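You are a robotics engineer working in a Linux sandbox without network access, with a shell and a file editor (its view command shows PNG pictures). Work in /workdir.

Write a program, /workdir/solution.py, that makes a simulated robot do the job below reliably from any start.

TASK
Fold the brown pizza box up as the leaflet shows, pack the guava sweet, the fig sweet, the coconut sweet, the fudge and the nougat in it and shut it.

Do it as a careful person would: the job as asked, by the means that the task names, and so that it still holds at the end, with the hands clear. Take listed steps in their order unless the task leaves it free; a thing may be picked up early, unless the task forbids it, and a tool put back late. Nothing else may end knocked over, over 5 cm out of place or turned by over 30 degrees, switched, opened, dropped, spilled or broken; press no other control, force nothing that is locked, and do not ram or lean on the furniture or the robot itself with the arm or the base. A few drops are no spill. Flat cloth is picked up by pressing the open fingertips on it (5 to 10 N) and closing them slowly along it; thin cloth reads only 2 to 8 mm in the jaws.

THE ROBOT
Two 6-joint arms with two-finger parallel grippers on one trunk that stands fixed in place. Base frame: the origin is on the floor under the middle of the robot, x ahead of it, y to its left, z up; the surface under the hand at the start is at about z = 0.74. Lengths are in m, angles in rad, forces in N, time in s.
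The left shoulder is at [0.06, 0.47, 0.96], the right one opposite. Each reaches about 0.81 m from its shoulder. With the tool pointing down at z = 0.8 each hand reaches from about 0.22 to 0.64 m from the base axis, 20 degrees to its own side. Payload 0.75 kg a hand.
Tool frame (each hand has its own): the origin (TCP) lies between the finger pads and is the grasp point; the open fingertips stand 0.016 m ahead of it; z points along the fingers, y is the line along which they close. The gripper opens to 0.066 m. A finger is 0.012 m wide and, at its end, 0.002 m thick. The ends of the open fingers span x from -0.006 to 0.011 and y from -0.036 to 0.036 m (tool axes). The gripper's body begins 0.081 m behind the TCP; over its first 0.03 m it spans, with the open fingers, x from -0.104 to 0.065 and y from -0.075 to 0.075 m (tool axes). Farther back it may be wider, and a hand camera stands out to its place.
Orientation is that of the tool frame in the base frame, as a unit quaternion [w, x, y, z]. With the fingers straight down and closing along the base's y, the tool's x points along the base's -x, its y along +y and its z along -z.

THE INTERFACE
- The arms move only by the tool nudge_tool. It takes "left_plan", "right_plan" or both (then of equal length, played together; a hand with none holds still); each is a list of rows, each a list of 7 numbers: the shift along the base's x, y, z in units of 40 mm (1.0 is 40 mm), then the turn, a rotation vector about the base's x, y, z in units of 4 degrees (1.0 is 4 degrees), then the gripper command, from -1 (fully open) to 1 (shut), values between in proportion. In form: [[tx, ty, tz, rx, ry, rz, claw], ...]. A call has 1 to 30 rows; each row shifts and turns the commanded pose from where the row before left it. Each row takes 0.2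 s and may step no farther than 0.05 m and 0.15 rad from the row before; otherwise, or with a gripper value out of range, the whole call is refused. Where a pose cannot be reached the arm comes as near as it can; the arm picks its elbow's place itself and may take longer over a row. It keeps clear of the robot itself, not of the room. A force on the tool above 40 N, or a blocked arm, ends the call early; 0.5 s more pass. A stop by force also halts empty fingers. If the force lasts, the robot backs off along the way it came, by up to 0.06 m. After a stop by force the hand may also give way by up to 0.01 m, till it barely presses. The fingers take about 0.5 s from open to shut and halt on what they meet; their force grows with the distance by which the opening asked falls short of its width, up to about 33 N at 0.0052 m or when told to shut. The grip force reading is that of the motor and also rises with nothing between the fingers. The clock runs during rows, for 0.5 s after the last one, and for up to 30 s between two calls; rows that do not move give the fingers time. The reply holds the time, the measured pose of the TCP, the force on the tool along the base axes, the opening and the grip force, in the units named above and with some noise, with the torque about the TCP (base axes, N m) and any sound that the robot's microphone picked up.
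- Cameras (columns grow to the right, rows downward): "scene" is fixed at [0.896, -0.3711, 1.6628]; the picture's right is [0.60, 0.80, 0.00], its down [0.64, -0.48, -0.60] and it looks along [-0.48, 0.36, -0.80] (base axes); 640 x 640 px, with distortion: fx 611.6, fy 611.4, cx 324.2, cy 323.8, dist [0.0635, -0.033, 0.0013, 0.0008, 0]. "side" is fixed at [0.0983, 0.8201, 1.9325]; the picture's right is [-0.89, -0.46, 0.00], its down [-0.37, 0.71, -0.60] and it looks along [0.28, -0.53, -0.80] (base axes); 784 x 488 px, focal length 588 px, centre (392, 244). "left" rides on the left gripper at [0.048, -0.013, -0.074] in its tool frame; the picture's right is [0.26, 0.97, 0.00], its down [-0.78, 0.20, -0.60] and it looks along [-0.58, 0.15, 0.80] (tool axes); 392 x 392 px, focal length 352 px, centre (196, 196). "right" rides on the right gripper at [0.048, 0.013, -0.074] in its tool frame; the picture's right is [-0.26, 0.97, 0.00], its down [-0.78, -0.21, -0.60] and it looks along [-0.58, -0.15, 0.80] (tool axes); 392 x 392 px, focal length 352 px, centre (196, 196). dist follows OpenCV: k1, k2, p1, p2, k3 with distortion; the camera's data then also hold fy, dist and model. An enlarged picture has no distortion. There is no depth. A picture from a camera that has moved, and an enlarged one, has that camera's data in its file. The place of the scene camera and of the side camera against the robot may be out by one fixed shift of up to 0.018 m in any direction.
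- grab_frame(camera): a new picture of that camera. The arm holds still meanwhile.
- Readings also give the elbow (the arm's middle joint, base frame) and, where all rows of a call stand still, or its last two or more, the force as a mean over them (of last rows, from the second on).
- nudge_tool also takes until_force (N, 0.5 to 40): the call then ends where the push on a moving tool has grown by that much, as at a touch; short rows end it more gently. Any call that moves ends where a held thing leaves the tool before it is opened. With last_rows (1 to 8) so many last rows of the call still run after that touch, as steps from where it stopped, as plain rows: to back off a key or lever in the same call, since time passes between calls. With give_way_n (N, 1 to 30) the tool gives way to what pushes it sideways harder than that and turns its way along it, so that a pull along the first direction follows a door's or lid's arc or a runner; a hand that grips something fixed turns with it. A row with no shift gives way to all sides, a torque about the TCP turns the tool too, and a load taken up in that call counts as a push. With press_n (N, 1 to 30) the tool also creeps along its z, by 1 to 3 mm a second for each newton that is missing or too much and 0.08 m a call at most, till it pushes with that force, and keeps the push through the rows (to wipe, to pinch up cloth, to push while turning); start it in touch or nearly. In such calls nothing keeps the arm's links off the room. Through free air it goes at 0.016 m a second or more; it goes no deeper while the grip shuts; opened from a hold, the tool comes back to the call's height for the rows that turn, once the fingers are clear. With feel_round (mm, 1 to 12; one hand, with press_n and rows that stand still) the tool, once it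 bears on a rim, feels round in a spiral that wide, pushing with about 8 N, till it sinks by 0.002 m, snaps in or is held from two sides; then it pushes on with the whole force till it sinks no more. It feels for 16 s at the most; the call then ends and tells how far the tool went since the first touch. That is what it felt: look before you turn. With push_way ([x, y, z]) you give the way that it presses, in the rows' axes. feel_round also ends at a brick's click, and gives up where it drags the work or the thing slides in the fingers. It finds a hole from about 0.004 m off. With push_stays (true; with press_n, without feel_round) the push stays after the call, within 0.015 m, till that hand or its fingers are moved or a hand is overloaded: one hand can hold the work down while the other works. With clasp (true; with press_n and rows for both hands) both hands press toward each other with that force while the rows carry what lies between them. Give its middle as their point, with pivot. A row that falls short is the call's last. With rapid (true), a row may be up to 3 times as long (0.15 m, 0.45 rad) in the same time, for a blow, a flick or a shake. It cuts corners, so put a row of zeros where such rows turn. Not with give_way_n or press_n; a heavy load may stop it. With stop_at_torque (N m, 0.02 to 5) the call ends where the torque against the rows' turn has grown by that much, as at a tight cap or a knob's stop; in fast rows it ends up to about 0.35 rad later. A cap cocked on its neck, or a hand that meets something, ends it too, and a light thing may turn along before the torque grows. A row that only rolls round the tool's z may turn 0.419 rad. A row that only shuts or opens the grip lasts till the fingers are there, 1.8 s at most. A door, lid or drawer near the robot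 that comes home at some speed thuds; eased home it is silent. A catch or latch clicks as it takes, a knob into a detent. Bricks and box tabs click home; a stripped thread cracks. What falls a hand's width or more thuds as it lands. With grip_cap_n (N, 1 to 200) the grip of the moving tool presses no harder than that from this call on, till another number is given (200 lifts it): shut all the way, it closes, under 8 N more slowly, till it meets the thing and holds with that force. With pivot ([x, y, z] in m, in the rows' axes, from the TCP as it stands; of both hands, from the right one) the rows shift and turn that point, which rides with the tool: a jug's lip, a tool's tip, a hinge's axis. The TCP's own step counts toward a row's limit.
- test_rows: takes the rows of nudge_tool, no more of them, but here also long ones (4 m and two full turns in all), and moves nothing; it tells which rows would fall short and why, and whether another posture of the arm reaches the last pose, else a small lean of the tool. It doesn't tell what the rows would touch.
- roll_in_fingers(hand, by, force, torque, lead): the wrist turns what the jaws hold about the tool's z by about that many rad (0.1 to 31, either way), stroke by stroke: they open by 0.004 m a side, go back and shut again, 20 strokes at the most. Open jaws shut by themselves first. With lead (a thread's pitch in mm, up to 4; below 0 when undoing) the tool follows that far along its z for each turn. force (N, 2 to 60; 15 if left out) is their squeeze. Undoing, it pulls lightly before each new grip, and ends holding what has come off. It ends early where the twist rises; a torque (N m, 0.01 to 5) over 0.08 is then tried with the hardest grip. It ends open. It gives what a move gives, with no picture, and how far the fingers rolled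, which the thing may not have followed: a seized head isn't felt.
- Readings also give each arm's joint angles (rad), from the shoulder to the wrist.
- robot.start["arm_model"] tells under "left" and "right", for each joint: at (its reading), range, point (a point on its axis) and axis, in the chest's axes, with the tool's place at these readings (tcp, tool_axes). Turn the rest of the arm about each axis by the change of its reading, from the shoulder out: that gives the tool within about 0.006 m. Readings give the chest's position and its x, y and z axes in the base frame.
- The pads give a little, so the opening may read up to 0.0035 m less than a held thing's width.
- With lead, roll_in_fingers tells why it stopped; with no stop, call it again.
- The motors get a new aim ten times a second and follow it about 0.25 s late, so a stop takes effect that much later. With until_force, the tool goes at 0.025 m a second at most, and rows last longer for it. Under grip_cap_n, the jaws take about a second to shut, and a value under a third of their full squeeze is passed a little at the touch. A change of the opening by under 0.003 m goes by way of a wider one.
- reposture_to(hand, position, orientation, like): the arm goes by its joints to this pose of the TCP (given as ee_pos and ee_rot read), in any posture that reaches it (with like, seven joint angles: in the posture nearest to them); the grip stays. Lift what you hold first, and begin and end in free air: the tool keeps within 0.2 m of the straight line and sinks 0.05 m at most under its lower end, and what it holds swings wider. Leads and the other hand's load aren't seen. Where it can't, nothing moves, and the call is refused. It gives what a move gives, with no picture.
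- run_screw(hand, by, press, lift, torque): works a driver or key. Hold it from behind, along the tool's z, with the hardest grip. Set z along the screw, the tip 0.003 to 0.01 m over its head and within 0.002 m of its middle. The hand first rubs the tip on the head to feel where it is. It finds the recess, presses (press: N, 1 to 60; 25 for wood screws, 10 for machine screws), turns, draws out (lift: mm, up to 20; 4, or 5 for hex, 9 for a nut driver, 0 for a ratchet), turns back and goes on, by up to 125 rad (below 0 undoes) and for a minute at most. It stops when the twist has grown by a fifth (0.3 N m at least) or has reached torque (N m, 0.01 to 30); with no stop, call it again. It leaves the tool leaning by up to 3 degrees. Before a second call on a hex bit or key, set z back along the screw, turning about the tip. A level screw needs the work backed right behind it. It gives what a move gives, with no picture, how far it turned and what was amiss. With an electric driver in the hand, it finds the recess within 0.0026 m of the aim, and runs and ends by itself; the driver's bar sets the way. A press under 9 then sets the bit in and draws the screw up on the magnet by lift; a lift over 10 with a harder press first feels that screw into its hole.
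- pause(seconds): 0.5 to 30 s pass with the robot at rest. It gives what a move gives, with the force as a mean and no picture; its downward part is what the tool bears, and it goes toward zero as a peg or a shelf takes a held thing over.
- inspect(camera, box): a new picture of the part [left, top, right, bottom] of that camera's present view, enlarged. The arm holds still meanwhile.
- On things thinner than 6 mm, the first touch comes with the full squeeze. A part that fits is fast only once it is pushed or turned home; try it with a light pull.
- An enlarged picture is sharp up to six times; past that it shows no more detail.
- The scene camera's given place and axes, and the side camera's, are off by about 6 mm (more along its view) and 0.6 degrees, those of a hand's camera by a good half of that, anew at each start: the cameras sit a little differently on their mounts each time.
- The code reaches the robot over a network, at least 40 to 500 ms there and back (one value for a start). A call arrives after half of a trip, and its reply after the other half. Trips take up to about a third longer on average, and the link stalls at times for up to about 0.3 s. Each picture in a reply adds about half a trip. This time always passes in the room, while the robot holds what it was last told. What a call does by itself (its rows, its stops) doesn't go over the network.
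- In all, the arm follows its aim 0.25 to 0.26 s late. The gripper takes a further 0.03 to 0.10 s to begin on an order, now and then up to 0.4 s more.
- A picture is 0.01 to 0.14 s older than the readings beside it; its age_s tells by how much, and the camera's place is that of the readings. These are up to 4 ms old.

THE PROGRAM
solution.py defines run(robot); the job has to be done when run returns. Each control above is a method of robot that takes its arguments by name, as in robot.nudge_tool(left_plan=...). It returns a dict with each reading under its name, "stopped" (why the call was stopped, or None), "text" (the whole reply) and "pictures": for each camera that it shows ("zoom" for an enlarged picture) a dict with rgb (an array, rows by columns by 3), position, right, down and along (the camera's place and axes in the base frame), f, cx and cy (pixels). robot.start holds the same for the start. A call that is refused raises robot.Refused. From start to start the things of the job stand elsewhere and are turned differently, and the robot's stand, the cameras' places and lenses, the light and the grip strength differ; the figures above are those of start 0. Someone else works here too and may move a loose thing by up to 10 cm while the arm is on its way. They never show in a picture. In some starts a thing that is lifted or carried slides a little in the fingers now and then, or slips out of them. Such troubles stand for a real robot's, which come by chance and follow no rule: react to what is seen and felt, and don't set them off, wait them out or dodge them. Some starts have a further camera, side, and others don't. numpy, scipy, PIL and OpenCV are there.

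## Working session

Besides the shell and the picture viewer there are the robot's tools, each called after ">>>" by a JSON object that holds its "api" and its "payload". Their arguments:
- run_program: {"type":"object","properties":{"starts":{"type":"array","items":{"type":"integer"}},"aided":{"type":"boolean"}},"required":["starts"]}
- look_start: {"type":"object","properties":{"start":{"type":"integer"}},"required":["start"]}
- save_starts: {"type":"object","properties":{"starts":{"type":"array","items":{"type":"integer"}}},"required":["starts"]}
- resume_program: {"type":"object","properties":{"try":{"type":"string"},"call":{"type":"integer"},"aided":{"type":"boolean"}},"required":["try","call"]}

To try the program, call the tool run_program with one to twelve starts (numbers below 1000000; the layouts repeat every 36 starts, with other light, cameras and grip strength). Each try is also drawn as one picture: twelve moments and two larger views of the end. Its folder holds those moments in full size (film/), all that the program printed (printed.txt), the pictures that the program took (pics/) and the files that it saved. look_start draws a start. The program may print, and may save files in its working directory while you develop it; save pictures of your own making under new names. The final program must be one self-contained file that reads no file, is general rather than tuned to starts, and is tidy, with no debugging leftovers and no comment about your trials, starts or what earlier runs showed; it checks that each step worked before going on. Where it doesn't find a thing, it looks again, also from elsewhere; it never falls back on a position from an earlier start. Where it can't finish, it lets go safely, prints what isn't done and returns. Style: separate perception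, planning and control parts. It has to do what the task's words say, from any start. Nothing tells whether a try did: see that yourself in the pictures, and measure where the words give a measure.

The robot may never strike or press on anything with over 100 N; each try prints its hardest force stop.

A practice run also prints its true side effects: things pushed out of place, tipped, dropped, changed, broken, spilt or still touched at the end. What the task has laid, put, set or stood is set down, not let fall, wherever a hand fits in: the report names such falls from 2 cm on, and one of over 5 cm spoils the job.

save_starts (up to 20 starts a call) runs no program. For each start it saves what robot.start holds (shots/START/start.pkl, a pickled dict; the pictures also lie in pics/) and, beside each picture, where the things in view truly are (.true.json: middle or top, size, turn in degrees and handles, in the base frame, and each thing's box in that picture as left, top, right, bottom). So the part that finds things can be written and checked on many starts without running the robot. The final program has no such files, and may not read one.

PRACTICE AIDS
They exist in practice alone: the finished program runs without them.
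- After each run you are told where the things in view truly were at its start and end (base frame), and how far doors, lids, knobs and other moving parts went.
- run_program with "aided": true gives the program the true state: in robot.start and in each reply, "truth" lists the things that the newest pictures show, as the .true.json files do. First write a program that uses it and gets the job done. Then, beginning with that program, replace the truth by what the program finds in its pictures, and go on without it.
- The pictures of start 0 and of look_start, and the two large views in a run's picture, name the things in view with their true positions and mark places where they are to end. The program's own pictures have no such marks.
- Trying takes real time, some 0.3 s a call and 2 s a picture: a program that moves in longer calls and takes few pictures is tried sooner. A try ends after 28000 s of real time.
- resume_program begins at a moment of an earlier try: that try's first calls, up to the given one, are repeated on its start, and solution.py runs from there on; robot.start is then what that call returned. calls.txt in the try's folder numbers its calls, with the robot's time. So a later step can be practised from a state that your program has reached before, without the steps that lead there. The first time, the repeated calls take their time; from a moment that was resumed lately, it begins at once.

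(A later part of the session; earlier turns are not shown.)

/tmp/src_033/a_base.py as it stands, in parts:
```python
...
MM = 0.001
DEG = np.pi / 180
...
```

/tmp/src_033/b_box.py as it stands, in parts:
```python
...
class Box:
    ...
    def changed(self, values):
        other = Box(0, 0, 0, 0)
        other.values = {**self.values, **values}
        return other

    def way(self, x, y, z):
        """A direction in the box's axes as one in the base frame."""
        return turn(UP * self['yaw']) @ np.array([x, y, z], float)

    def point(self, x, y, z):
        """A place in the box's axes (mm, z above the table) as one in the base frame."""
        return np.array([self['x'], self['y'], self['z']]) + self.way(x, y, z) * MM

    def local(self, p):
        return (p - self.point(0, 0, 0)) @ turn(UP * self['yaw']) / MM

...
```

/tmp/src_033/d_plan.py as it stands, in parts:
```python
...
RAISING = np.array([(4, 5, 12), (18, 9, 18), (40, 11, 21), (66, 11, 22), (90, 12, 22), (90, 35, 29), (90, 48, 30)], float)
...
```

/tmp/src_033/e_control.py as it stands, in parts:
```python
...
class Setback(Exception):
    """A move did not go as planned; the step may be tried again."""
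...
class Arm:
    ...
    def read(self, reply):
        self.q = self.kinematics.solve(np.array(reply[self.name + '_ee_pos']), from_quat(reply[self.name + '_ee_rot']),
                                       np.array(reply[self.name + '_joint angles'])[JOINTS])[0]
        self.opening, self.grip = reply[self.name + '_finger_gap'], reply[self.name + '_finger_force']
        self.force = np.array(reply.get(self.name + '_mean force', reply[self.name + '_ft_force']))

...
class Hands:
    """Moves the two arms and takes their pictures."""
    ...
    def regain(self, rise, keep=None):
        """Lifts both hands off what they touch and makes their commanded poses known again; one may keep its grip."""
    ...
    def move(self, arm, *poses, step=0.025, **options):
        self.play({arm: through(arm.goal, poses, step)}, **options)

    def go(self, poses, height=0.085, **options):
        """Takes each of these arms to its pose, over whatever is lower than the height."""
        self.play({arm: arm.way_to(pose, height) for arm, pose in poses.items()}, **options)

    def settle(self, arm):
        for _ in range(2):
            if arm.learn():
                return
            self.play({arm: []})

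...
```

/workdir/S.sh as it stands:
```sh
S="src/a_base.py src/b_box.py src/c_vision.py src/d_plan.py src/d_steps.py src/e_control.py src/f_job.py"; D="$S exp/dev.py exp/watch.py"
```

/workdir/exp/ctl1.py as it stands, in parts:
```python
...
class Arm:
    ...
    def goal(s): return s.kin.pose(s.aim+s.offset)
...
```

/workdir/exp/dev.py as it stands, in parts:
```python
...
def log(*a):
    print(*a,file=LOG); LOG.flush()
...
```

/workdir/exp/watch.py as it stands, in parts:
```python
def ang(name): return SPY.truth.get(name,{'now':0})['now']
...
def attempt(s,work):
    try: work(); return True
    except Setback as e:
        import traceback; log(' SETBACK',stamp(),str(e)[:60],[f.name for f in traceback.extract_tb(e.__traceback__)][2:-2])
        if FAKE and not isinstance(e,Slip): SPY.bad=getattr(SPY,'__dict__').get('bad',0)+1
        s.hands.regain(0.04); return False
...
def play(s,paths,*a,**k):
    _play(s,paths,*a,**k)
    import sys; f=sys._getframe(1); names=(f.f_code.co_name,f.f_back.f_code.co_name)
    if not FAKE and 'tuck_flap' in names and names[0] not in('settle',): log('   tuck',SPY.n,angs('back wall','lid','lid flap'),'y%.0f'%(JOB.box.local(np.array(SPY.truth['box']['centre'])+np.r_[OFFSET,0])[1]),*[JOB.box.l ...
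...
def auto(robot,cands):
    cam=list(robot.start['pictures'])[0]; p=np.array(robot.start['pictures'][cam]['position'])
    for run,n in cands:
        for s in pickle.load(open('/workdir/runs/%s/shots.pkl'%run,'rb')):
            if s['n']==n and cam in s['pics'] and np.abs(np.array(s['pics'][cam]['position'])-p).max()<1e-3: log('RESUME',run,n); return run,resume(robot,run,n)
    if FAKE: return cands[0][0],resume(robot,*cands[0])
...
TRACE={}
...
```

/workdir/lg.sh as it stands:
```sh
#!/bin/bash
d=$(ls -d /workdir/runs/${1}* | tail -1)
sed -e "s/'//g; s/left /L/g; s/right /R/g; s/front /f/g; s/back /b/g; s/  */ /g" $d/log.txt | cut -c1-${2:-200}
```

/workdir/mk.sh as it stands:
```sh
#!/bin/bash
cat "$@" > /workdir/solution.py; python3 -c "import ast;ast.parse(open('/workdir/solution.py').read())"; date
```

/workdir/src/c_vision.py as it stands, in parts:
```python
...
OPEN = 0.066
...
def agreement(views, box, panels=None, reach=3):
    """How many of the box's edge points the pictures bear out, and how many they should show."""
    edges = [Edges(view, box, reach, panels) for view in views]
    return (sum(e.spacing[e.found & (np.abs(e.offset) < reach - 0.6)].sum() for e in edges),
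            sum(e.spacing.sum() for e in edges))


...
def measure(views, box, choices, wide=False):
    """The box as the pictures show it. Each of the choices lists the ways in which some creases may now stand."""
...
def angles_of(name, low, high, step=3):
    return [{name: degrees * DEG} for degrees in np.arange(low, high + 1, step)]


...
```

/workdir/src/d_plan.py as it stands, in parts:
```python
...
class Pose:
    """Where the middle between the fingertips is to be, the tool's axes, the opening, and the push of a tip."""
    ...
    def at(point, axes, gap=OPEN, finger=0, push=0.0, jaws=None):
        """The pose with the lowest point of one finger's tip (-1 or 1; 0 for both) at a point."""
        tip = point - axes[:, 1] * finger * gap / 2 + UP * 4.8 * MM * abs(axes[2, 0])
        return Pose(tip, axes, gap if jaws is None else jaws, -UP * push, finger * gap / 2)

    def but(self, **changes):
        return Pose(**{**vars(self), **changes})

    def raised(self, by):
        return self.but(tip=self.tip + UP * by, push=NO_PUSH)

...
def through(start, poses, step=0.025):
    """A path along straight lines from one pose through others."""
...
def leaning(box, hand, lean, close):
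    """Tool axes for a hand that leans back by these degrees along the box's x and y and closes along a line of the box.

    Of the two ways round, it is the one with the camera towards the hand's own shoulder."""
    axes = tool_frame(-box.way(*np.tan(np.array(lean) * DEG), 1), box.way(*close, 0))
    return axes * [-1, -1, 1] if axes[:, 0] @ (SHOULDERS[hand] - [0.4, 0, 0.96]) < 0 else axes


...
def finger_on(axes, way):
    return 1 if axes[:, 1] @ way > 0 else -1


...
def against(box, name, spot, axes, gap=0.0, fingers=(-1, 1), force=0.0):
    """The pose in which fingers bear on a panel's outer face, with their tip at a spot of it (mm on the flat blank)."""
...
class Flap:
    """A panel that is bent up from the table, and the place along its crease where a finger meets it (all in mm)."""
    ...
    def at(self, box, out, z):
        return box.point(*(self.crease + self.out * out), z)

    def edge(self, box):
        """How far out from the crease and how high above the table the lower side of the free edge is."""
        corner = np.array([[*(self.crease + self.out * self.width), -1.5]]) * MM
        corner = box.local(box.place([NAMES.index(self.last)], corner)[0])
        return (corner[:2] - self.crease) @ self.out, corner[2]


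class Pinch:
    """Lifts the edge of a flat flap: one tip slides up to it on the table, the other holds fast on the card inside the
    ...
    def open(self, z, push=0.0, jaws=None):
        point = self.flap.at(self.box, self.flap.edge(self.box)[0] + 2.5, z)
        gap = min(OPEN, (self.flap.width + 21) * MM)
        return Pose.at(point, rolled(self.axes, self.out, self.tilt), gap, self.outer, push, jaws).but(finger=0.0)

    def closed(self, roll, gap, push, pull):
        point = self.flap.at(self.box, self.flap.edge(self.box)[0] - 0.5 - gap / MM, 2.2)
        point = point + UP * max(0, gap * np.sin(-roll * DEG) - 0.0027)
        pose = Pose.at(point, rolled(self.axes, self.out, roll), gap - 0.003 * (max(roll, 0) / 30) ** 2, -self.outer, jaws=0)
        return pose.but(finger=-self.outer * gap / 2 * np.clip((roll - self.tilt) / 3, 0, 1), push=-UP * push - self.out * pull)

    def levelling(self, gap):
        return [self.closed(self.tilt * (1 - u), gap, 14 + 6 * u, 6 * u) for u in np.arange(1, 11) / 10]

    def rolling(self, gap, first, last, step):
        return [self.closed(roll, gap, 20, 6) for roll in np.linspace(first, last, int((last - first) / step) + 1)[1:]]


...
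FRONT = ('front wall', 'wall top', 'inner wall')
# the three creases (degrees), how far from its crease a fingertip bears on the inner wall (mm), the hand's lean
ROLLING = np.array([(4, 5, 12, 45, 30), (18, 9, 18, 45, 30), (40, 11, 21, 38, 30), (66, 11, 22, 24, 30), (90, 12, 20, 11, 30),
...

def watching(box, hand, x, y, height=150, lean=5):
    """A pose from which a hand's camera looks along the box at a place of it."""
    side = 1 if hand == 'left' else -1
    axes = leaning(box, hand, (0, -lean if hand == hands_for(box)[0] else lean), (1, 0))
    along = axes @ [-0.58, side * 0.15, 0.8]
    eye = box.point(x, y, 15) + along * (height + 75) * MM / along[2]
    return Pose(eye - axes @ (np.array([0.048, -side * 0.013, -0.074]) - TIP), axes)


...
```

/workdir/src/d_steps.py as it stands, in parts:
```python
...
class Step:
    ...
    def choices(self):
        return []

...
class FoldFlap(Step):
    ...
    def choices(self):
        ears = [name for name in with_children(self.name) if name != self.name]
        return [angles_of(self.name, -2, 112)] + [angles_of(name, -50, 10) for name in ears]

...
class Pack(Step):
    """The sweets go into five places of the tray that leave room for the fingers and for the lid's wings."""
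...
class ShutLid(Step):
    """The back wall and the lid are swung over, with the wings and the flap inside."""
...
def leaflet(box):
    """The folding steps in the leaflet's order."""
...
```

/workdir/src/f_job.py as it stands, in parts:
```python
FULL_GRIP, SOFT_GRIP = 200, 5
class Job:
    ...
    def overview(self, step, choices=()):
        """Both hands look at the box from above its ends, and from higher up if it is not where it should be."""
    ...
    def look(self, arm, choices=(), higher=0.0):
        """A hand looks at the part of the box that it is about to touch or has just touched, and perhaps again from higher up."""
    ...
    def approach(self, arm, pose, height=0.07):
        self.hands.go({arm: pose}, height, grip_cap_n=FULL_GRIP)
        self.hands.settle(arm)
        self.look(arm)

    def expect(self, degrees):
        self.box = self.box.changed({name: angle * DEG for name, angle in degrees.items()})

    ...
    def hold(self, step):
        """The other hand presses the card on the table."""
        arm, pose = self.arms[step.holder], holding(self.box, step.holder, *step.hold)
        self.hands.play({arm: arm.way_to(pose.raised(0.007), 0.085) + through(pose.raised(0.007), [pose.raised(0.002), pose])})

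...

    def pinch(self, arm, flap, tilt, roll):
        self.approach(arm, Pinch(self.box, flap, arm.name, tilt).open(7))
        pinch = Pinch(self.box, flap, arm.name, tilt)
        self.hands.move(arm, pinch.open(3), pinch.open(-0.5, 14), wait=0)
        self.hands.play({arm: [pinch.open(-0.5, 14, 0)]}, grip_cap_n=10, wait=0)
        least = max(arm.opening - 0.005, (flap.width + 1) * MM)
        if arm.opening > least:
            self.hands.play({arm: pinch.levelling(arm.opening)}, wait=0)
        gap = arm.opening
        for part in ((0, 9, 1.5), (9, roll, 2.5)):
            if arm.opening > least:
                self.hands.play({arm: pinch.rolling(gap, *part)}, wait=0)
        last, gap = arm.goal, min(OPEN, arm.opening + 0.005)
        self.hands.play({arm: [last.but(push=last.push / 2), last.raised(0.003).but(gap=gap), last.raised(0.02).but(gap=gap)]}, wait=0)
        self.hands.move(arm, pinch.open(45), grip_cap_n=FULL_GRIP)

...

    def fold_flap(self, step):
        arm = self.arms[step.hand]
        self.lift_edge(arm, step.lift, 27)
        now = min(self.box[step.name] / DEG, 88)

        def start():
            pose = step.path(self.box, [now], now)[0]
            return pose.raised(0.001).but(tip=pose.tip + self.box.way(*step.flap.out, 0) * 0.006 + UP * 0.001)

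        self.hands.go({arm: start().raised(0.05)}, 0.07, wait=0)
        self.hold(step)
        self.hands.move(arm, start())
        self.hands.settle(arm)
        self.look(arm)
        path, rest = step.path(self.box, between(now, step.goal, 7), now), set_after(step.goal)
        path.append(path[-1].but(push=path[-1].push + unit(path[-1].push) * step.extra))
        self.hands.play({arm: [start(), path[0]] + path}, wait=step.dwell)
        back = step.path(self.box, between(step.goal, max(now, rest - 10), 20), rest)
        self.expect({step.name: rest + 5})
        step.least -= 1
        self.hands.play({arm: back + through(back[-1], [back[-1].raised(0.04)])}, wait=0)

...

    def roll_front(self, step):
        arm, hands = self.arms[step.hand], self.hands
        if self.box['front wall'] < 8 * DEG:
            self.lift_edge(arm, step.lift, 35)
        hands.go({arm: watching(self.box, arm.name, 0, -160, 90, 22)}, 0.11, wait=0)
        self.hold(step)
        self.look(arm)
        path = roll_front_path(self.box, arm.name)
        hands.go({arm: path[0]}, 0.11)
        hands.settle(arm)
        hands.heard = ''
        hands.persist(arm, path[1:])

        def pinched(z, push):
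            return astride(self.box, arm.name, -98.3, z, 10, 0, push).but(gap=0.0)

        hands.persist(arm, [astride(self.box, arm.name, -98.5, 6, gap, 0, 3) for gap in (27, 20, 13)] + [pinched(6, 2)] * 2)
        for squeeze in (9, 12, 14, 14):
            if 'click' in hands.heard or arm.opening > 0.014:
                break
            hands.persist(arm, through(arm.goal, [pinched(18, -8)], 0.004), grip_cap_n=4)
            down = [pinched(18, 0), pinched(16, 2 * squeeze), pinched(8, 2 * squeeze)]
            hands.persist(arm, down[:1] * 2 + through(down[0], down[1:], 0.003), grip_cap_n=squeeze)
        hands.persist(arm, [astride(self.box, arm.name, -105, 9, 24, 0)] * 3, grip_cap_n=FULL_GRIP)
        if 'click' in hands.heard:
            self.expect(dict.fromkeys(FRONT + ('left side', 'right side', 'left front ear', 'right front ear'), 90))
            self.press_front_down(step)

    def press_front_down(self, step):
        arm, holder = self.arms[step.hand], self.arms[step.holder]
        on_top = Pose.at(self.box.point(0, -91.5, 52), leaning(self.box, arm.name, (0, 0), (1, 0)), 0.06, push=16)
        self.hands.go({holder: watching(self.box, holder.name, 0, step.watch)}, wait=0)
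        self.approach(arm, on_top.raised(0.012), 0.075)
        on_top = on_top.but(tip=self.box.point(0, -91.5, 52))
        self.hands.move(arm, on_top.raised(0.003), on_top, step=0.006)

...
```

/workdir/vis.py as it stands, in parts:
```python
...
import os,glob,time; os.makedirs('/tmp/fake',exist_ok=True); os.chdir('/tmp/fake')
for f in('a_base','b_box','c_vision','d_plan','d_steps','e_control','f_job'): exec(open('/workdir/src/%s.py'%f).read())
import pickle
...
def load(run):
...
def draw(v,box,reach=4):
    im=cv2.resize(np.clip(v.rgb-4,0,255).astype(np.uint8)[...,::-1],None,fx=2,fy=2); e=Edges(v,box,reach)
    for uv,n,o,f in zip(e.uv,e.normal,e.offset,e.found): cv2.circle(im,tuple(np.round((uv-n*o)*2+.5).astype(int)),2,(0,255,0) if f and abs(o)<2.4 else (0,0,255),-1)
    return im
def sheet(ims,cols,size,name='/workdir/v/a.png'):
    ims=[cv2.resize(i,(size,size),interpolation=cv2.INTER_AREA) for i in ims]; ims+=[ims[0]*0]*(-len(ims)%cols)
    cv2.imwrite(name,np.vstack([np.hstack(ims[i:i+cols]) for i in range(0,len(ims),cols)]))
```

```bash
cd /workdir; cat > /tmp/sub.py <<'E'
def sub(f,a,b):
    f='/workdir/src/'+f+'.py'; s=open(f).read(); assert s.count(a)==1,(f,a,s.count(a)); open(f,'w').write(s.replace(a,b))
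def span(f,a,b,new):
    f='/workdir/src/'+f+'.py'; s=open(f).read(); i=s.index(a); k=s.index(b,i) if b else len(s); open(f,'w').write(s[:i]+new+s[k:])
E
python3 - <<'E'
exec(open('/tmp/sub.py').read())
span('d_plan',"# the three creases (degrees), how far","def watching(",'''RAISING = np.array([(4, 5, 12), (18, 9, 18), (40, 11, 21), (66, 11, 22), (88, 12, 22)], float)
# the three creases; how far from its crease a fingertip bears on the inner wall (mm), and how hard; the hand's lean
WIPING = np.array([(32, 3, 10, 7, 0, 38), (60, 5, 12, 7, 2, 34), (88, 7, 14, 7, 3, 30), (90, 16, 20, 7, 18, 30),
                   (90, 40, 22, 8, 14, 30), (90, 70, 26, 13, 9, 30), (90, 92, 30, 19, 6, 30), (90, 92, 45, 28, 4, 16),
                   (90, 92, 54, 38, 3, 2)], float)
ASTRIDE = 32


def stages(table, first=0.0):
    return [[np.interp(stage, np.arange(len(table)), column) for column in table.T] for stage in np.arange(first, len(table) - 0.9, 0.25)]


def astride(box, hand, y, z, gap, lean, push=0.0):
    """A pose astride the front wall, given by its outer fingertip's place and the opening (mm)."""
    axes = leaning(box, hand, (0, -lean), (0, 1))
    return Pose.at(box.point(0, y, z), axes, gap * MM, finger_on(axes, box.way(0, -1, 0)), push).but(finger=0.0)


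def raise_front_path(box, hand):
    """The shut fingers slide under the edge of the front wall's strip, raise the strip and let it spring back."""
    flap, axes, path = Flap('wall top', 0, 'inner wall'), leaning(box, hand, (0, -30), (0, 1)), []
    inner = finger_on(axes, box.way(0, 1, 0))
    along_back = axes[:, 2] * np.cos(19.4 * DEG) - axes[:, 1] * inner * np.sin(19.4 * DEG)
    for angles in stages(RAISING):
        state = box.changed({name: max(angle * DEG, box[name]) for name, angle in zip(FRONT, angles)})
        if sum(state[name] for name in FRONT) < 80 * DEG:
            path.append(Pose(flap.at(box, *flap.edge(state)) + (along_back * 16 - axes[:, 1] * inner * 1.5) * MM, axes, 0.0))
        else:
            path.append(against(state, 'inner wall', (0, -181), axes, force=3.0))
    edge_out, edge_z = flap.edge(box)
    low = np.clip(edge_z - 9, 0.5, box.local(path[0].tip)[2])
    outside, under = (path[0].but(tip=flap.at(box, edge_out + offset, low)) for offset in (7, -9))
    return [outside] + through(outside, [under, path[0]], 0.005) + path[1:] + path[-1:] * 4 + path[-3:5:-2]


def wipe_path(box, hand, first=0.0):
    """The inner fingertip pushes the raised strip over, at first close by the wall's top, whose crease is the stiffer one.

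    The outer finger comes to back the wall."""
    path, bent = [], np.clip(box['inner wall'] / DEG - 10, 0, 60)
    for wall, top, inner_wall, reach, force, lean in stages(WIPING, first):
        inner_wall = min(inner_wall + bent, max(inner_wall, 140 - top))
        state, axes = box.changed(dict(zip(FRONT, np.array([wall, top, inner_wall]) * DEG))), leaning(box, hand, (0, -lean), (0, 1))
        inner = finger_on(axes, box.way(0, 1, 0))
        pose, finger = against(state, 'inner wall', (0, -151.5 - reach), axes, 0.0, (inner,), force), inner * ASTRIDE * MM / 2
        path.append(Pose(pose.tip - axes[:, 1] * finger, axes, ASTRIDE * MM, pose.push, finger))
    return path + through(path[-1], [astride(box, hand, -99, 7, ASTRIDE, 0, 5)], 0.004)


def roll_in_path(box, hand):
    """Brings the raised strip upright and folds it in, until the fingers stand astride it.

    The opening changes in wide steps only, since the jaws make a small change by way of a wider opening."""
    if box['wall top'] < 22 * DEG:
        return wipe_path(box, hand)
    first, wipe = astride(box, hand, -168, 20, 66, 38), wipe_path(box, hand, 5.5)
    path = [first] + through(first, [astride(box, hand, -118, 24, 66, 38), astride(box, hand, -99, 36, 66, 38)], 0.005)
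    path += [astride(box, hand, -99, 36, gap, 38) for gap in (56, 46, 39, ASTRIDE)]
    return path + through(path[-1], wipe[:1], 0.004) + wipe[1:]


''')
span('f_job',"    def roll_front(self, step):","        def pinched(z, push):",'''    def roll_front(self, step):
        arm, hands = self.arms[step.hand], self.hands
        if self.box['front wall'] < 8 * DEG:
            self.lift_edge(arm, step.lift, 35, 6)
        hands.go({arm: watching(self.box, arm.name, 0, -160, 90, 22)}, 0.11, wait=0)
        self.hold(step)
        self.look(arm)
        if self.box['front wall'] < 38 * DEG:
            path = raise_front_path(self.box, arm.name)
            hands.go({arm: path[0]}, 0.11)
            hands.settle(arm)
            hands.play({arm: path[1:]}, wait=0)
            self.expect({'front wall': 46})
            path = roll_in_path(self.box, arm.name)
            hands.move(arm, path[0].but(tip=path[0].tip + self.box.way(0, -0.012, 0.012)), step=0.012)
        else:
            path = roll_in_path(self.box, arm.name)
            hands.go({arm: path[0].but(tip=path[0].tip + self.box.way(0, -0.03, 0.012))}, 0.11)
        hands.heard = ''
        hands.persist(arm, through(arm.goal, path[:1], 0.008) + path[1:])

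''')
sub('f_job','''        hands.persist(arm, [astride(self.box, arm.name, -105, 9, 24, 0)] * 3, grip_cap_n=FULL_GRIP)
        if 'click' in hands.heard:
            self.expect(dict.fromkeys(FRONT + ('left side', 'right side', 'left front ear', 'right front ear'), 90))
            self.press_front_down(step)
''','''        hands.persist(arm, [astride(self.box, arm.name, -103, 9, 38, 0)] * 3, grip_cap_n=FULL_GRIP)
        if 'click' in hands.heard:
            self.expect(dict.fromkeys(FRONT + ('left side', 'right side', 'left front ear', 'right front ear'), 90))
            self.press_front_down(step)
        else:
            hands.move(arm, *(astride(self.box, arm.name, *place) for place in ((-115, 14, 66, 15), (-145, 26, 66, 32), (-160, 80, 66, 32))),
                       step=0.01, wait=0)
''')
span('f_job',"    def pinch(self","    def fold_flap",'''    def pinch(self, arm, flap, tilt, roll, squeeze):
        self.approach(arm, Pinch(self.box, flap, arm.name, tilt).open(7))
        pinch = Pinch(self.box, flap, arm.name, tilt)
        self.hands.move(arm, pinch.open(3), pinch.open(-0.5, 14), wait=0)
        self.hands.play({arm: [pinch.open(-0.5, 14, 0)]}, grip_cap_n=10, wait=0)
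        least = max(arm.opening - 0.005, (flap.width + 1) * MM)
        if arm.opening > least:
            self.hands.play({arm: pinch.levelling(arm.opening)}, wait=0)
        gap = arm.opening
        for part in ((0, 9, 1.5), (9, roll, 2.5)):
            if arm.opening > least:
                self.hands.play({arm: pinch.rolling(gap, *part)}, wait=0, grip_cap_n=squeeze)
        last, gap = arm.goal, min(OPEN, arm.opening + 0.005)
        self.hands.play({arm: [last.but(push=last.push / 2), last.raised(0.003).but(gap=gap), last.raised(0.02).but(gap=gap)]}, wait=0)
        self.hands.move(arm, pinch.open(45), grip_cap_n=FULL_GRIP)

    def lift_edge(self, arm, flap, roll, height):
        """Pinches a flap until its edge stays high enough above the table for a finger to get at it."""
        for index, tilt in enumerate((-3.3, -3.7, -2.9, -3.5, -3.1, -4.0, None)):
            if flap.edge(self.box)[1] > (height if index < 3 else min(height, 7)):
                return
            if tilt is None:
                raise Setback('the edge stays down')
            try:
                self.pinch(arm, flap, tilt, roll, 10)
            except Slip:
                self.hands.regain(0.04)
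            self.look(arm, [angles_of(flap.last, -2, 43)], 0.07)

''')
sub('f_job',"self.lift_edge(arm, step.lift, 27)","self.lift_edge(arm, step.lift, 27, 9)")
E
cat > exp/e22.py <<'E'
@guarded
def main(robot):
    run,j=auto(robot,[('033_start45',162),('033_start36',234)])
    steps=leaflet(j.box)+[Pack(),ShutLid(j.box)]
    if '45' in run:
        step=steps[8]; arm=j.arms[step.hand]
        j.pinch(arm,step.lift,-3.3,50,14); j.look(arm,[angles_of('inner wall',-2,43)],0.07)
        TRACE['roll_front']=FRONT
        _p=Hands.persist
        def persist(s,arm,path,**k):
            cuts=[0,11,13,15,17,20,24,28,99] if len(path)>20 else [0,99]
            for a,b in zip(cuts,cuts[1:]):
                _p(s,arm,path[a:b],**k)
                if len(path)>20: log('      goal',j.box.local(arm.goal.tip+arm.goal.axes[:,1]*arm.goal.finger).round(1),'holder',j.box.local(j.arms[step.holder].pose().tip).round(1))
        Hands.persist=persist
        j.attempt(lambda: j.roll_front(step)); j.overview(step,step.choices())
    else:
        step=steps[9]; arm=j.arms[step.hand]
        TRACE['pinch']=('left lid wing','lid','back wall')
        for sq in(15,20):
            log('squeeze',sq); j.pinch(arm,step.lift,-3.3,27,sq)
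            if ang(step.name)>8: break
E
. ./S.sh; ./mk.sh $D exp/e22.py; python3 fake.py 9 033_start45 162 | tail -5
```

```text
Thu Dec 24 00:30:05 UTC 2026
NEAR 168 pinch>pinch {left body-table: 26}
NEAR 169 pinch>pinch {left body-table: 23}
NEAR 184 roll_front {left carriage-inner wall: 1}
NEAR 185 roll_front {left carriage-inner wall: 0, hands rails-blob: 17}
time 75.9 calls 191
```

>>> {"api": "resume_program", "payload": {"try": "033_start45", "call": 162, "aided": true}}

```text
start 45: the program ran to its end; ended at 438 s after 41 calls; force stops 1, the hardest at 43 N; side effects: none; picture: runs/036_start45/film.png
truly, at the start (base frame, m): brown pizza box middle [0.433, 0.09, 0.741], turned 175.0 degrees; guava sweet middle [0.379, 0.387, 0.753], turned -56.0 degrees; brown pizza box inside top [0.433, 0.088, 0.743], turned 175.0 degrees; fig sweet middle [0.539, 0.345, 0.754], turned -34.0 degrees; coconut sweet middle [0.48, 0.498, 0.751], turned 0.0 degrees; fudge middle [0.36, -0.462, 0.752], turned 131.0 degrees; nougat middle [0.744, -0.282, 0.752], turned -173.0 degrees; brown pizza box inner wall middle [0.448, 0.264, 0.741], turned to 0.0 degrees (shut 90.0, open 0.0); brown pizza box wall top middle [0.446, 0.238, 0.741], turned to -0.0 degrees (shut 90.0, open 0.0); brown pizza box front wall middle [0.444, 0.21, 0.741], turned to -0.0 degrees (shut 90.0, open 0.0); brown pizza box right front ear middle [0.329, 0.222, 0.741], turned to -0.0 degrees (shut 90.0, open 0.0); brown pizza box left front ear middle [0.559, 0.202, 0.741], turned to -0.0 degrees (shut 90.0, open 0.0); brown pizza box right back ear middle [0.307, -0.019, 0.741], turned to 0.0 degrees (shut 90.0, open 0.0); brown pizza box right lid wing middle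 [0.306, -0.139, 0.741], turned to 0.0 degrees (shut 90.0, open 0.0); brown pizza box lid middle [0.412, -0.145, 0.741], turned to 0.0 degrees (shut 90.0, open 0.0); brown pizza box back wall middle [0.422, -0.03, 0.741], turned to -0.0 degrees (shut 90.0, open 0.0)
truly, at the end (base frame, m): brown pizza box middle [0.396, 0.042, 0.741], turned 179.0 degrees; guava sweet middle [0.379, 0.387, 0.753], turned -56.0 degrees; brown pizza box inside top [0.396, 0.04, 0.743], turned 179.0 degrees; fig sweet middle [0.539, 0.345, 0.754], turned -34.0 degrees; coconut sweet middle [0.48, 0.498, 0.751], turned 0.0 degrees; fudge middle [0.36, -0.462, 0.752], turned 131.0 degrees; nougat middle [0.744, -0.282, 0.752], turned -173.0 degrees; brown pizza box wall top middle [0.397, 0.135, 0.79], turned to 82.0 degrees (shut 90.0, open 0.0); brown pizza box lid middle [0.393, -0.195, 0.742], turned to -0.0 degrees (shut 90.0, open 0.0); brown pizza box front wall middle [0.397, 0.138, 0.766], turned to 89.5 degrees (shut 90.0, open 0.0); brown pizza box right lid wing middle [0.287, -0.197, 0.742], turned to 0.2 degrees (shut 90.0, open 0.0); brown pizza box right front ear middle [0.335, 0.136, 0.765], turned to 89.6 degrees (shut 90.0, open 0.0); brown pizza box inner wall middle [0.397, 0.131, 0.767], turned to 97.1 degrees (shut 90.0, open 0.0); brown pizza box lid flap middle [0.392, -0.306, 0.742], turned to 0.3 degrees (shut 90.0, open 0.0); brown pizza box left front ear middle [0.459, 0.134, 0.765], turned to 89.6 degrees (shut 90.0, open 0.0); brown pizza box left lid wing middle [0.499, -0.199, 0.742], turned to 0.2 degrees (shut 90.0, open 0.0)
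truly, parts that move: brown pizza box inner wall turns from 90 (shut) to 0 (open) degrees: 0 at the start, 0 to 109.2 on the way, 97.1 at the end; brown pizza box wall top turns from 90 (shut) to 0 (open) degrees: -0 at the start, -0 to 97.2 on the way, 82 at the end; brown pizza box front wall turns from 90 (shut) to 0 (open) degrees: -0 at the start, -0.2 to 91.3 on the way, 89.5 at the end; brown pizza box right front ear turns from 90 (shut) to 0 (open) degrees: -0 at the start, -0 to 108.2 on the way, 89.6 at the end; brown pizza box left front ear turns from 90 (shut) to 0 (open) degrees: -0 at the start, -0 to 108 on the way, 89.6 at the end; brown pizza box right back ear turns from 90 (shut) to 0 (open) degrees: 0 at the start, 0 to 91.3 on the way, 91.2 at the end; brown pizza box right lid wing turns from 90 (shut) to 0 (open) degrees: 0 at the start, 0 to 0.2 on the way, 0.2 at the end; brown pizza box lid turns from 90 (shut) to 0 (open) degrees: 0 at the start, -0.1 to 0 on the way, -0 at the end
```

>>> {"api": "resume_program", "payload": {"try": "033_start36", "call": 234, "aided": true}}

```text
start 36: the program ran to its end; ended at 586 s after 18 calls; force stops 0; side effects: none; picture: runs/037_start36/film.png
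truly, at the start (base frame, m): brown pizza box middle [0.454, 0.057, 0.741], turned -173.0 degrees; guava sweet middle [0.345, 0.392, 0.753], turned -28.0 degrees; brown pizza box inside top [0.454, 0.055, 0.743], turned -173.0 degrees; fig sweet middle [0.481, 0.362, 0.754], turned 159.0 degrees; coconut sweet middle [0.449, 0.479, 0.751], turned -16.0 degrees; fudge middle [0.399, -0.388, 0.752], turned -64.0 degrees; nougat middle [0.537, -0.393, 0.752], turned 78.0 degrees; brown pizza box inner wall middle [0.433, 0.231, 0.741], turned to 0.0 degrees (shut 90.0, open 0.0); brown pizza box wall top middle [0.436, 0.204, 0.741], turned to -0.0 degrees (shut 90.0, open 0.0); brown pizza box left front ear middle [0.554, 0.193, 0.741], turned to -0.0 degrees (shut 90.0, open 0.0); brown pizza box front wall middle [0.439, 0.177, 0.741], turned to -0.0 degrees (shut 90.0, open 0.0); brown pizza box right back ear middle [0.354, -0.076, 0.741], turned to 0.0 degrees (shut 90.0, open 0.0); brown pizza box right side middle [0.339, 0.043, 0.741], turned to 0.0 degrees (shut 90.0, open 0.0); brown pizza box right lid wing middle [0.378, -0.194, 0.741], turned to 0.0 degrees (shut 90.0, open 0.0); brown pizza box right front ear middle [0.324, 0.164, 0.741], turned to -0.0 degrees (shut 90.0, open 0.0); brown pizza box back wall middle [0.469, -0.063, 0.741], turned to -0.0 degrees (shut 90.0, open 0.0)
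truly, at the end (base frame, m): brown pizza box middle [0.389, 0.041, 0.742], turned -177.0 degrees; guava sweet middle [0.345, 0.392, 0.753], turned -28.0 degrees; brown pizza box inside top [0.389, 0.039, 0.743], turned -177.0 degrees; fig sweet middle [0.481, 0.362, 0.754], turned 159.0 degrees; coconut sweet middle [0.449, 0.479, 0.751], turned -16.0 degrees; fudge middle [0.426, -0.447, 0.752], turned 1.0 degrees; nougat middle [0.537, -0.393, 0.752], turned 78.0 degrees; brown pizza box left lid wing middle [0.506, -0.193, 0.742], turned to 1.1 degrees (shut 90.0, open 0.0); brown pizza box lid middle [0.4, -0.195, 0.741], turned to 0.0 degrees (shut 90.0, open 0.0); brown pizza box lid flap middle [0.405, -0.306, 0.742], turned to 0.5 degrees (shut 90.0, open 0.0); brown pizza box wall top middle [0.385, 0.134, 0.79], turned to 88.9 degrees (shut 90.0, open 0.0); brown pizza box left back ear middle [0.457, -0.049, 0.765], turned to 90.5 degrees (shut 90.0, open 0.0); brown pizza box back wall middle [0.395, -0.08, 0.742], turned to -0.1 degrees (shut 90.0, open 0.0); brown pizza box front wall middle [0.385, 0.138, 0.766], turned to 89.4 degrees (shut 90.0, open 0.0); brown pizza box inner wall middle [0.385, 0.131, 0.766], turned to 90.2 degrees (shut 90.0, open 0.0); brown pizza box right lid wing middle [0.295, -0.203, 0.742], turned to 0.5 degrees (shut 90.0, open 0.0)
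truly, parts that move: brown pizza box inner wall turns from 90 (shut) to 0 (open) degrees: 0 at the start, 0 to 90.2 on the way, 90.2 at the end; brown pizza box wall top turns from 90 (shut) to 0 (open) degrees: -0 at the start, -0 to 88.9 on the way, 88.9 at the end; brown pizza box left front ear turns from 90 (shut) to 0 (open) degrees: -0 at the start, -0 to -0 on the way, -0 at the end; brown pizza box front wall turns from 90 (shut) to 0 (open) degrees: -0 at the start, -0 to 89.4 on the way, 89.4 at the end; brown pizza box right back ear turns from 90 (shut) to 0 (open) degrees: 0 at the start, 0 to 0 on the way, 0 at the end; brown pizza box right side turns from 90 (shut) to 0 (open) degrees: 0 at the start, 0 to 0 on the way, 0 at the end; brown pizza box right lid wing turns from 90 (shut) to 0 (open) degrees: 0 at the start, 0 to 0.5 on the way, 0.5 at the end; brown pizza box right front ear turns from 90 (shut) to 0 (open) degrees: -0 at the start, -0 to 89.6 on the way, 89.6 at the end
```

```bash
cd /workdir; for r in $(ls runs | tail -2); do echo $r; ./lg.sh $r 150; done
```

```text
036_start45
RESUME 033_start45 162
 look IW 25(24)
 184 32/1/27 d [0.1 3. ] g0.0 f19 [ -0.9 -163.1 51.4] [ -0.9 -163.1 51.4] F [-2. 1. 2.]
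 185 32/1/27 d [0.1 3. ] g32.2 f0 [ -2.4 -169.1 43.1] [ -2.6 -194.5 23.3] F [ 0. 1. -1.]
 186 83/3/28 d [0.1 3. ] g32.2 f0 [ -0.6 -98.2 63.5] [ -0.8 -126. 47.2] F [ 7. -6. 4.]
 goal [ -0. -95.5 63.5] holder [ 2.1 41.3 5.9]
 187 90/3/28 d [0.1 3. ] g32.2 f0 [ 3.1 -91.9 59.8] [ 3.2 -119.8 43.7] F [ 4. -7. 6.]
 goal [ 0. -92.8 62.9] holder [ 2.2 41.5 5.9]
 188 91/10/34 d [0.1 3. ] g32.6 f1 [ 3.1 -89.4 59.4] [ 3.1 -117.6 43.1] F [ 4. -9. 14.]
 goal [ -0. -90.3 62. ] holder [ 2. 41.6 5.9]
 189 91/11/36 d [0.1 3. ] g32.8 f1 [ 2.9 -88.7 58.8] [ 2.9 -117. 42.3] F [ 6. -10. 18.]
 goal [ -0. -87.2 60.4] holder [ 2. 41.6 5.9]
 190 91/14/40 d [1.1 3. ] g33.1 f2 [ 3.1 -87.2 58.3] [ 3. -115.8 41.7] F [ 11. -12. 23.]
 goal [ -0. -82.3 56.5] holder [ 2. 41.7 5.8]
 191 87/90/40 d [1.1 3. ] g33.5 f3 [ 1.7 -79.3 45. ] [ 1.7 -108.3 28.2] F [ 5. -1. 12.]
 goal [ -0. -76.1 46. ] holder [ 2.1 41.7 5.9]
 192 88/97/50 d [1.1 3. ] g33.7 f3 [ 0.4 -76.1 36.5] [ 0.5 -106.2 21.2] F [5. 1. 9.]
 goal [ -0. -74.7 33.9] holder [ 2.1 41.7 5.9]
 193 89/97/61 d [1.1 3. ] g32.8 f1 [ 2.6 -66.4 3.8] [ 2.6 -99.2 3.6] F [ 4. -3. 5.]
 goal [ 0. -83. 7.] holder [ 2.2 41.7 5.9]
 194 90/71/109 d [1.1 3. ] g8.5 f22 [ 3.3 -84.1 5.3] [ 3.2 -92.6 5.1] F [-7. 12. -3.]
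 195 90/73/107 d [2.1 3. ] g9.4 f6 [ 5.4 -84.6 16.4] [ 5.3 -94. 16.2] F [ 0. 5. -11.]
 TEXT #196 heard: click, click
 196 90/82/98 d [2.1 3. ] g9.2 f8 [ 8.1 -84.4 3.6] [ 8.1 -93.6 3.5] F [-1. 9. 17.]
 STOP #197 row 2 (Lhand): the force on the tool passed its limit at 43 N (the rea
 197 90/82/98 d [2.1 2. ] g27.5 f0 [ 6.6 -84.1 4. ] [ 6.4 -111.6 4.3] F [0. 1. 0.]
 SETBACK #197 t428 stopped in row 2 (Lhand): the force on the tool passed i [g, roll_front, persist, persist, play, play, send]
 ov #203 t437 at 393,44,180 err -0,-1,1 sh0.69 FW 89(90) WT 84(82) IW 94(97)
037_start36
RESUME 033_start36 234
squeeze 15
 239 0/0/-0 d [1.2 1.7] g60.1 f0 [-128.3 255.8 -0.8] [-68.3 255.6 2.7] F [ 4. 4. 20.]
 240 0/0/-0 d [0.2 1.7] g56.4 f9 [-128.2 255.8 -0.5] [-71.8 255.7 2.4] F [ 1. 2. 20.]
 241 4/0/-0 d [3.2 1.6] g56.1 f8 [-123.8 256.7 2.4] [-67.7 256.4 2.7] F [-14. -3. 15.]
 242 0/0/-0 d [1.2 1.7] g34.4 f0 [-104.3 255.5 7.1] [-70.2 255.5 2.5] F [-1. 1. 21.]
 243 0/0/-0 d [1.1 0.7] g39.4 f0 [-114.1 254.8 27.7] [-75.1 254.8 21.9] F [-0. -1. -4.]
 244 0/0/-0 d [1.1 0.7] g60.5 f0 [-128.4 256. 45.6] [-68. 256. 49.1] F [-0. 0. -0.]
squeeze 20
 247 0/0/-0 d [1.1 2. ] g59.8 f0 [-128.6 252.8 -0.7] [-68.9 252.5 2.6] F [10. 5. 18.]
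 248 0/0/-0 d [0.1 2.1] g55.5 f8 [-127.8 252.8 -0.3] [-72.4 252.5 2.5] F [ 0. 1. 19.]
 249 4/0/-0 d [5.1 2.9] g55.2 f10 [-122.7 254.4 2.1] [-67.5 254. 2.5] F [-14. -4. 15.]
 250 1/0/-0 d [4.1 1.9] g20.8 f2 [-95.8 253.9 5.1] [-75.1 254. 2.5] F [ 1. -0. 20.]
 251 1/0/-0 d [2.1 1. ] g26.0 f0 [-107.3 253.8 27.5] [-81.6 253.8 23.6] F [ 2. 1. -4.]
 252 1/0/-0 d [2.1 1. ] g61.1 f0 [-127.7 254. 47.5] [-66.7 253.9 51.2] F [4. 2. 0.]
```

```bash
cd /workdir; python3 - <<'E'
exec(open('/tmp/sub.py').read())
sub('f_job',"[astride(self.box, arm.name, -103, 9, 38, 0)] * 3","[astride(self.box, arm.name, -108, 9, 30, 0)] * 4")
sub('f_job',"((-115, 14, 66, 15), (-145","((-122, 14, 66, 12), (-145")
E
cat > exp/e23.py <<'E'
def trial(j,arm,flap,cap,push,pull,rolls,tilt=-3.3,each=False,pitch=0):
    log('TRIAL',flap.name,cap,push,pull,'each' if each else len(rolls))
    j.approach(arm, Pinch(j.box, flap, arm.name, tilt).open(7))
    p=Pinch(j.box, flap, arm.name, tilt); H=j.hands
    H.move(arm, p.open(3), p.open(-0.5, 14), wait=0)
    TRACE['trial']=(flap.name,)
    H.play({arm: [p.open(-0.5, 14, 0)]}, grip_cap_n=10, wait=0); gap=arm.opening
    path=[p.closed(r,gap,np.interp(r,[tilt,0],[14,push]),np.interp(r,[tilt,0],[0,pull])) for r in rolls]
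    for part in ([[x] for x in path] if each else [path]):
        if arm.opening>gap-0.005: H.play({arm:part},wait=0,grip_cap_n=cap)
    TRACE.clear(); last, gap = arm.goal, min(OPEN, arm.opening + 0.005)
    H.play({arm: [last.but(push=last.push / 2), last.raised(0.003).but(gap=gap), last.raised(0.02).but(gap=gap)]}, wait=0)
    H.move(arm, p.open(45), grip_cap_n=FULL_GRIP); log('   ->',ang(flap.name)); return ang(flap.name)>6
@guarded
def main(robot):
    run,j=auto(robot,[('033_start36',234)])
    steps=leaflet(j.box)[9:]; arm=j.arms[steps[0].hand]
    slow=[-2,-1,0,1.5,3,4.5,6,8,11,15,20,27]; fast=[-2,-0.5,2,6,11,16,22,27]
    for v in (dict(cap=10,push=20,pull=6,rolls=slow,each=True),dict(cap=10,push=20,pull=2,rolls=fast),dict(cap=16,push=28,pull=3,rolls=slow,each=True),dict(cap=16,push=28,pull=3,rolls=fast),dict(cap=7,push=20,pull=0,rolls=slow,each=True)):
        ok=[]
        j.attempt(lambda: ok.append(trial(j,arm,steps[0].lift,**v)))
        if any(ok): steps=steps[1:]
        if not steps: break
E
. ./S.sh; ./mk.sh $D exp/e23.py; python3 fake.py 0 033_start36 234 | tail -3
```

```text
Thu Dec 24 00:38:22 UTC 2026
time 78.10000000000004 calls 297
```

>>> {"api": "resume_program", "payload": {"try": "033_start36", "call": 234, "aided": true}}

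```text
start 36: the program ran to its end; ended at 645 s after 55 calls; force stops 0; side effects: none; picture: runs/038_start36/film.png
truly, at the start (base frame, m): brown pizza box middle [0.454, 0.057, 0.741], turned -173.0 degrees; guava sweet middle [0.345, 0.392, 0.753], turned -28.0 degrees; brown pizza box inside top [0.454, 0.055, 0.743], turned -173.0 degrees; fig sweet middle [0.481, 0.362, 0.754], turned 159.0 degrees; coconut sweet middle [0.449, 0.479, 0.751], turned -16.0 degrees; fudge middle [0.399, -0.388, 0.752], turned -64.0 degrees; nougat middle [0.537, -0.393, 0.752], turned 78.0 degrees; brown pizza box inner wall middle [0.433, 0.231, 0.741], turned to 0.0 degrees (shut 90.0, open 0.0); brown pizza box wall top middle [0.436, 0.204, 0.741], turned to -0.0 degrees (shut 90.0, open 0.0); brown pizza box left front ear middle [0.554, 0.193, 0.741], turned to -0.0 degrees (shut 90.0, open 0.0); brown pizza box front wall middle [0.439, 0.177, 0.741], turned to -0.0 degrees (shut 90.0, open 0.0); brown pizza box right back ear middle [0.354, -0.076, 0.741], turned to 0.0 degrees (shut 90.0, open 0.0); brown pizza box right side middle [0.339, 0.043, 0.741], turned to 0.0 degrees (shut 90.0, open 0.0); brown pizza box right lid wing middle [0.378, -0.194, 0.741], turned to 0.0 degrees (shut 90.0, open 0.0); brown pizza box right front ear middle [0.324, 0.164, 0.741], turned to -0.0 degrees (shut 90.0, open 0.0); brown pizza box back wall middle [0.469, -0.063, 0.741], turned to -0.0 degrees (shut 90.0, open 0.0)
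truly, at the end (base frame, m): brown pizza box middle [0.381, 0.038, 0.742], turned -180.0 degrees; guava sweet middle [0.345, 0.392, 0.753], turned -28.0 degrees; brown pizza box inside top [0.381, 0.036, 0.743], turned -180.0 degrees; fig sweet middle [0.481, 0.362, 0.754], turned 159.0 degrees; coconut sweet middle [0.449, 0.479, 0.751], turned -16.0 degrees; fudge middle [0.426, -0.447, 0.752], turned 1.0 degrees; nougat middle [0.537, -0.393, 0.752], turned 78.0 degrees; brown pizza box right lid wing middle [0.275, -0.202, 0.742], turned to 0.6 degrees (shut 90.0, open 0.0); brown pizza box lid middle [0.381, -0.198, 0.741], turned to 0.2 degrees (shut 90.0, open 0.0); brown pizza box lid flap middle [0.381, -0.309, 0.742], turned to 0.6 degrees (shut 90.0, open 0.0); brown pizza box right back ear middle [0.317, -0.055, 0.766], turned to 90.6 degrees (shut 90.0, open 0.0); brown pizza box back wall middle [0.381, -0.083, 0.742], turned to -0.2 degrees (shut 90.0, open 0.0); brown pizza box wall top middle [0.381, 0.131, 0.79], turned to 88.9 degrees (shut 90.0, open 0.0); brown pizza box left lid wing middle [0.486, -0.202, 0.747], turned to 16.7 degrees (shut 90.0, open 0.0); brown pizza box front wall middle [0.381, 0.135, 0.766], turned to 89.4 degrees (shut 90.0, open 0.0); brown pizza box inner wall middle [0.381, 0.128, 0.766], turned to 90.3 degrees (shut 90.0, open 0.0)
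truly, parts that move: brown pizza box inner wall turns from 90 (shut) to 0 (open) degrees: 0 at the start, 0 to 90.3 on the way, 90.3 at the end; brown pizza box wall top turns from 90 (shut) to 0 (open) degrees: -0 at the start, -0 to 88.9 on the way, 88.9 at the end; brown pizza box left front ear turns from 90 (shut) to 0 (open) degrees: -0 at the start, -0 to -0 on the way, -0 at the end; brown pizza box front wall turns from 90 (shut) to 0 (open) degrees: -0 at the start, -0 to 89.4 on the way, 89.4 at the end; brown pizza box right back ear turns from 90 (shut) to 0 (open) degrees: 0 at the start, 0 to 90.6 on the way, 90.6 at the end; brown pizza box right side turns from 90 (shut) to 0 (open) degrees: 0 at the start, 0 to 0 on the way, 0 at the end; brown pizza box right lid wing turns from 90 (shut) to 0 (open) degrees: 0 at the start, 0 to 0.6 on the way, 0.6 at the end; brown pizza box right front ear turns from 90 (shut) to 0 (open) degrees: -0 at the start, -0 to 89.6 on the way, 89.6 at the end
```

```bash
cd /workdir; for r in $(ls runs | tail -1); do echo $r; ./lg.sh $r 150; done
```

```text
038_start36
RESUME 033_start36 234
TRIAL Llid wing 10 20 6 each
 240 0 d [1.1 1.7] g55.8 f9 [-127.7 255.8 -0.5] [-72. 255.5 2.4] F [ 3. 3. 21.]
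 241 2 d [1.1 1.7] g55.8 f8 [-126.2 256.3 0.8] [-70.5 256. 2.6] F [-12. -5. 11.]
 242 3 d [2.1 1.7] g55.5 f8 [-125.2 256.3 1.6] [-69.7 255.9 2.5] F [-14. -3. 14.]
 243 5 d [3.1 1.7] g55.5 f8 [-124.7 256.4 3.1] [-69.2 256.1 2.9] F [-14. -4. 16.]
 244 6 d [3.1 1.7] g55.5 f8 [-124.1 256.6 4. ] [-68.6 256.2 2.7] F [-14. -3. 16.]
 245 9 d [3.1 1.7] g55.2 f10 [-123.6 256.6 5.5] [-68.5 256.2 2.7] F [-13. -3. 16.]
 246 10 d [3.1 1.7] g55.2 f9 [-123.4 256.6 6.6] [-68.3 256.2 2.7] F [-14. -4. 16.]
 247 12 d [3.1 1.7] g55.2 f9 [-123.4 256.5 8.2] [-68.5 256. 2.8] F [-13. -4. 16.]
 248 0 d [3.1 1.7] g48.0 f0 [-115.5 256.5 8.8] [-67.9 256.4 2.7] F [-7. -0. 18.]
 -> 0.2
TRIAL Llid wing 10 20 2 8
 255 0 d [-0. 2.6] g54.9 f8 [-128.9 254.1 -0.4] [-74. 254. 2.5] F [-1. 1. 19.]
 256 0 d [-2. 3.6] g28.8 f0 [-101.7 254.9 16.1] [-75.9 254.7 3.2] F [ 2. -4. 11.]
 -> 0.3
TRIAL Llid wing 16 28 3 each
 263 0 d [0.9 2.2] g50.8 f8 [-126.4 254.6 -0.6] [-75.7 254.5 2.3] F [ 3. 1. 22.]
 264 2 d [0.9 2.2] g50.5 f15 [-126.2 254.8 0.9] [-75.7 254.6 2.7] F [-10. -4. 15.]
 265 3 d [0.9 2.2] g50.5 f15 [-126.1 254.8 1.7] [-75.6 254.6 2.7] F [-10. -4. 17.]
 266 4 d [0.9 2.2] g50.5 f15 [-126.1 254.8 2.2] [-75.6 254.7 2.4] F [-13. -5. 21.]
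 267 6 d [0.9 2.2] g50.2 f14 [-126. 254.8 3.7] [-75.8 254.7 2.3] F [-12. -3. 22.]
 268 8 d [0.9 2.2] g50.2 f14 [-125.9 254.8 4.8] [-75.7 254.8 2.4] F [-12. -5. 22.]
 269 10 d [0.9 2.2] g50.2 f14 [-125.7 254.7 6.2] [-75.7 254.5 2.5] F [-12. -3. 22.]
 270 12 d [0.9 2.2] g49.9 f13 [-125.3 255. 7.6] [-75.7 254.8 2.4] F [-13. -5. 21.]
 271 14 d [0.9 2.2] g49.9 f15 [-124.9 254.8 9.2] [-75.4 254.7 2.4] F [-12. -4. 23.]
 272 2 d [0.9 2.2] g44.3 f0 [-119.6 254.9 10.3] [-76. 254.8 2.3] F [-6. -3. 25.]
 -> 1.8
TRIAL Llid wing 16 28 3 8
 280 2 d [-0.2 2.8] g55.2 f9 [-127.4 256.3 -0.3] [-72.3 256.1 2.6] F [-3. -0. 16.]
 281 40 d [1.8 2.8] g47.1 f8 [-114.5 257.5 24.5] [-72.5 257. 3.1] F [-12. -6. 19.]
 -> 16.7
TRIAL Rlid wing 7 20 0 each
 SETBACK #286 t640 the box is not where it was [trial, approach]
```

```bash
cd /workdir; cat > /tmp/a.py <<'E'
exec(open('/workdir/vis.py').read())
L=load('038_start36'); ims=[]
for s in L[-2:]:
    v=s['views'][0]; b=measure([v],s['box'],()); print(s['n'],s['box'].values['x'],s['box']['y'],s['box']['yaw']/DEG,b['x'],b['y'],b['yaw']/DEG,agreement([v],b))
    ims+=[draw(v,s['box']),draw(v,b),np.dstack([v.hidden*255,v.table*255,v.card*255]).astype(np.uint8)]
sheet(ims,3,380)
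E
python3 /tmp/a.py
```

```text
278 0.3867974856576126 0.034794256425687696 181.67090513795057 0.38680621299206974 0.03481527050564851 181.66818095705963 (np.float64(62.96139753794665), np.float64(66.95207558059349))
286 0.3867974856576126 0.034794256425687696 181.67090513795057 0.38607253717396584 0.03553195076678866 181.2274972888207 (np.float64(4.999861494201866), np.float64(48.999861494201866))
```

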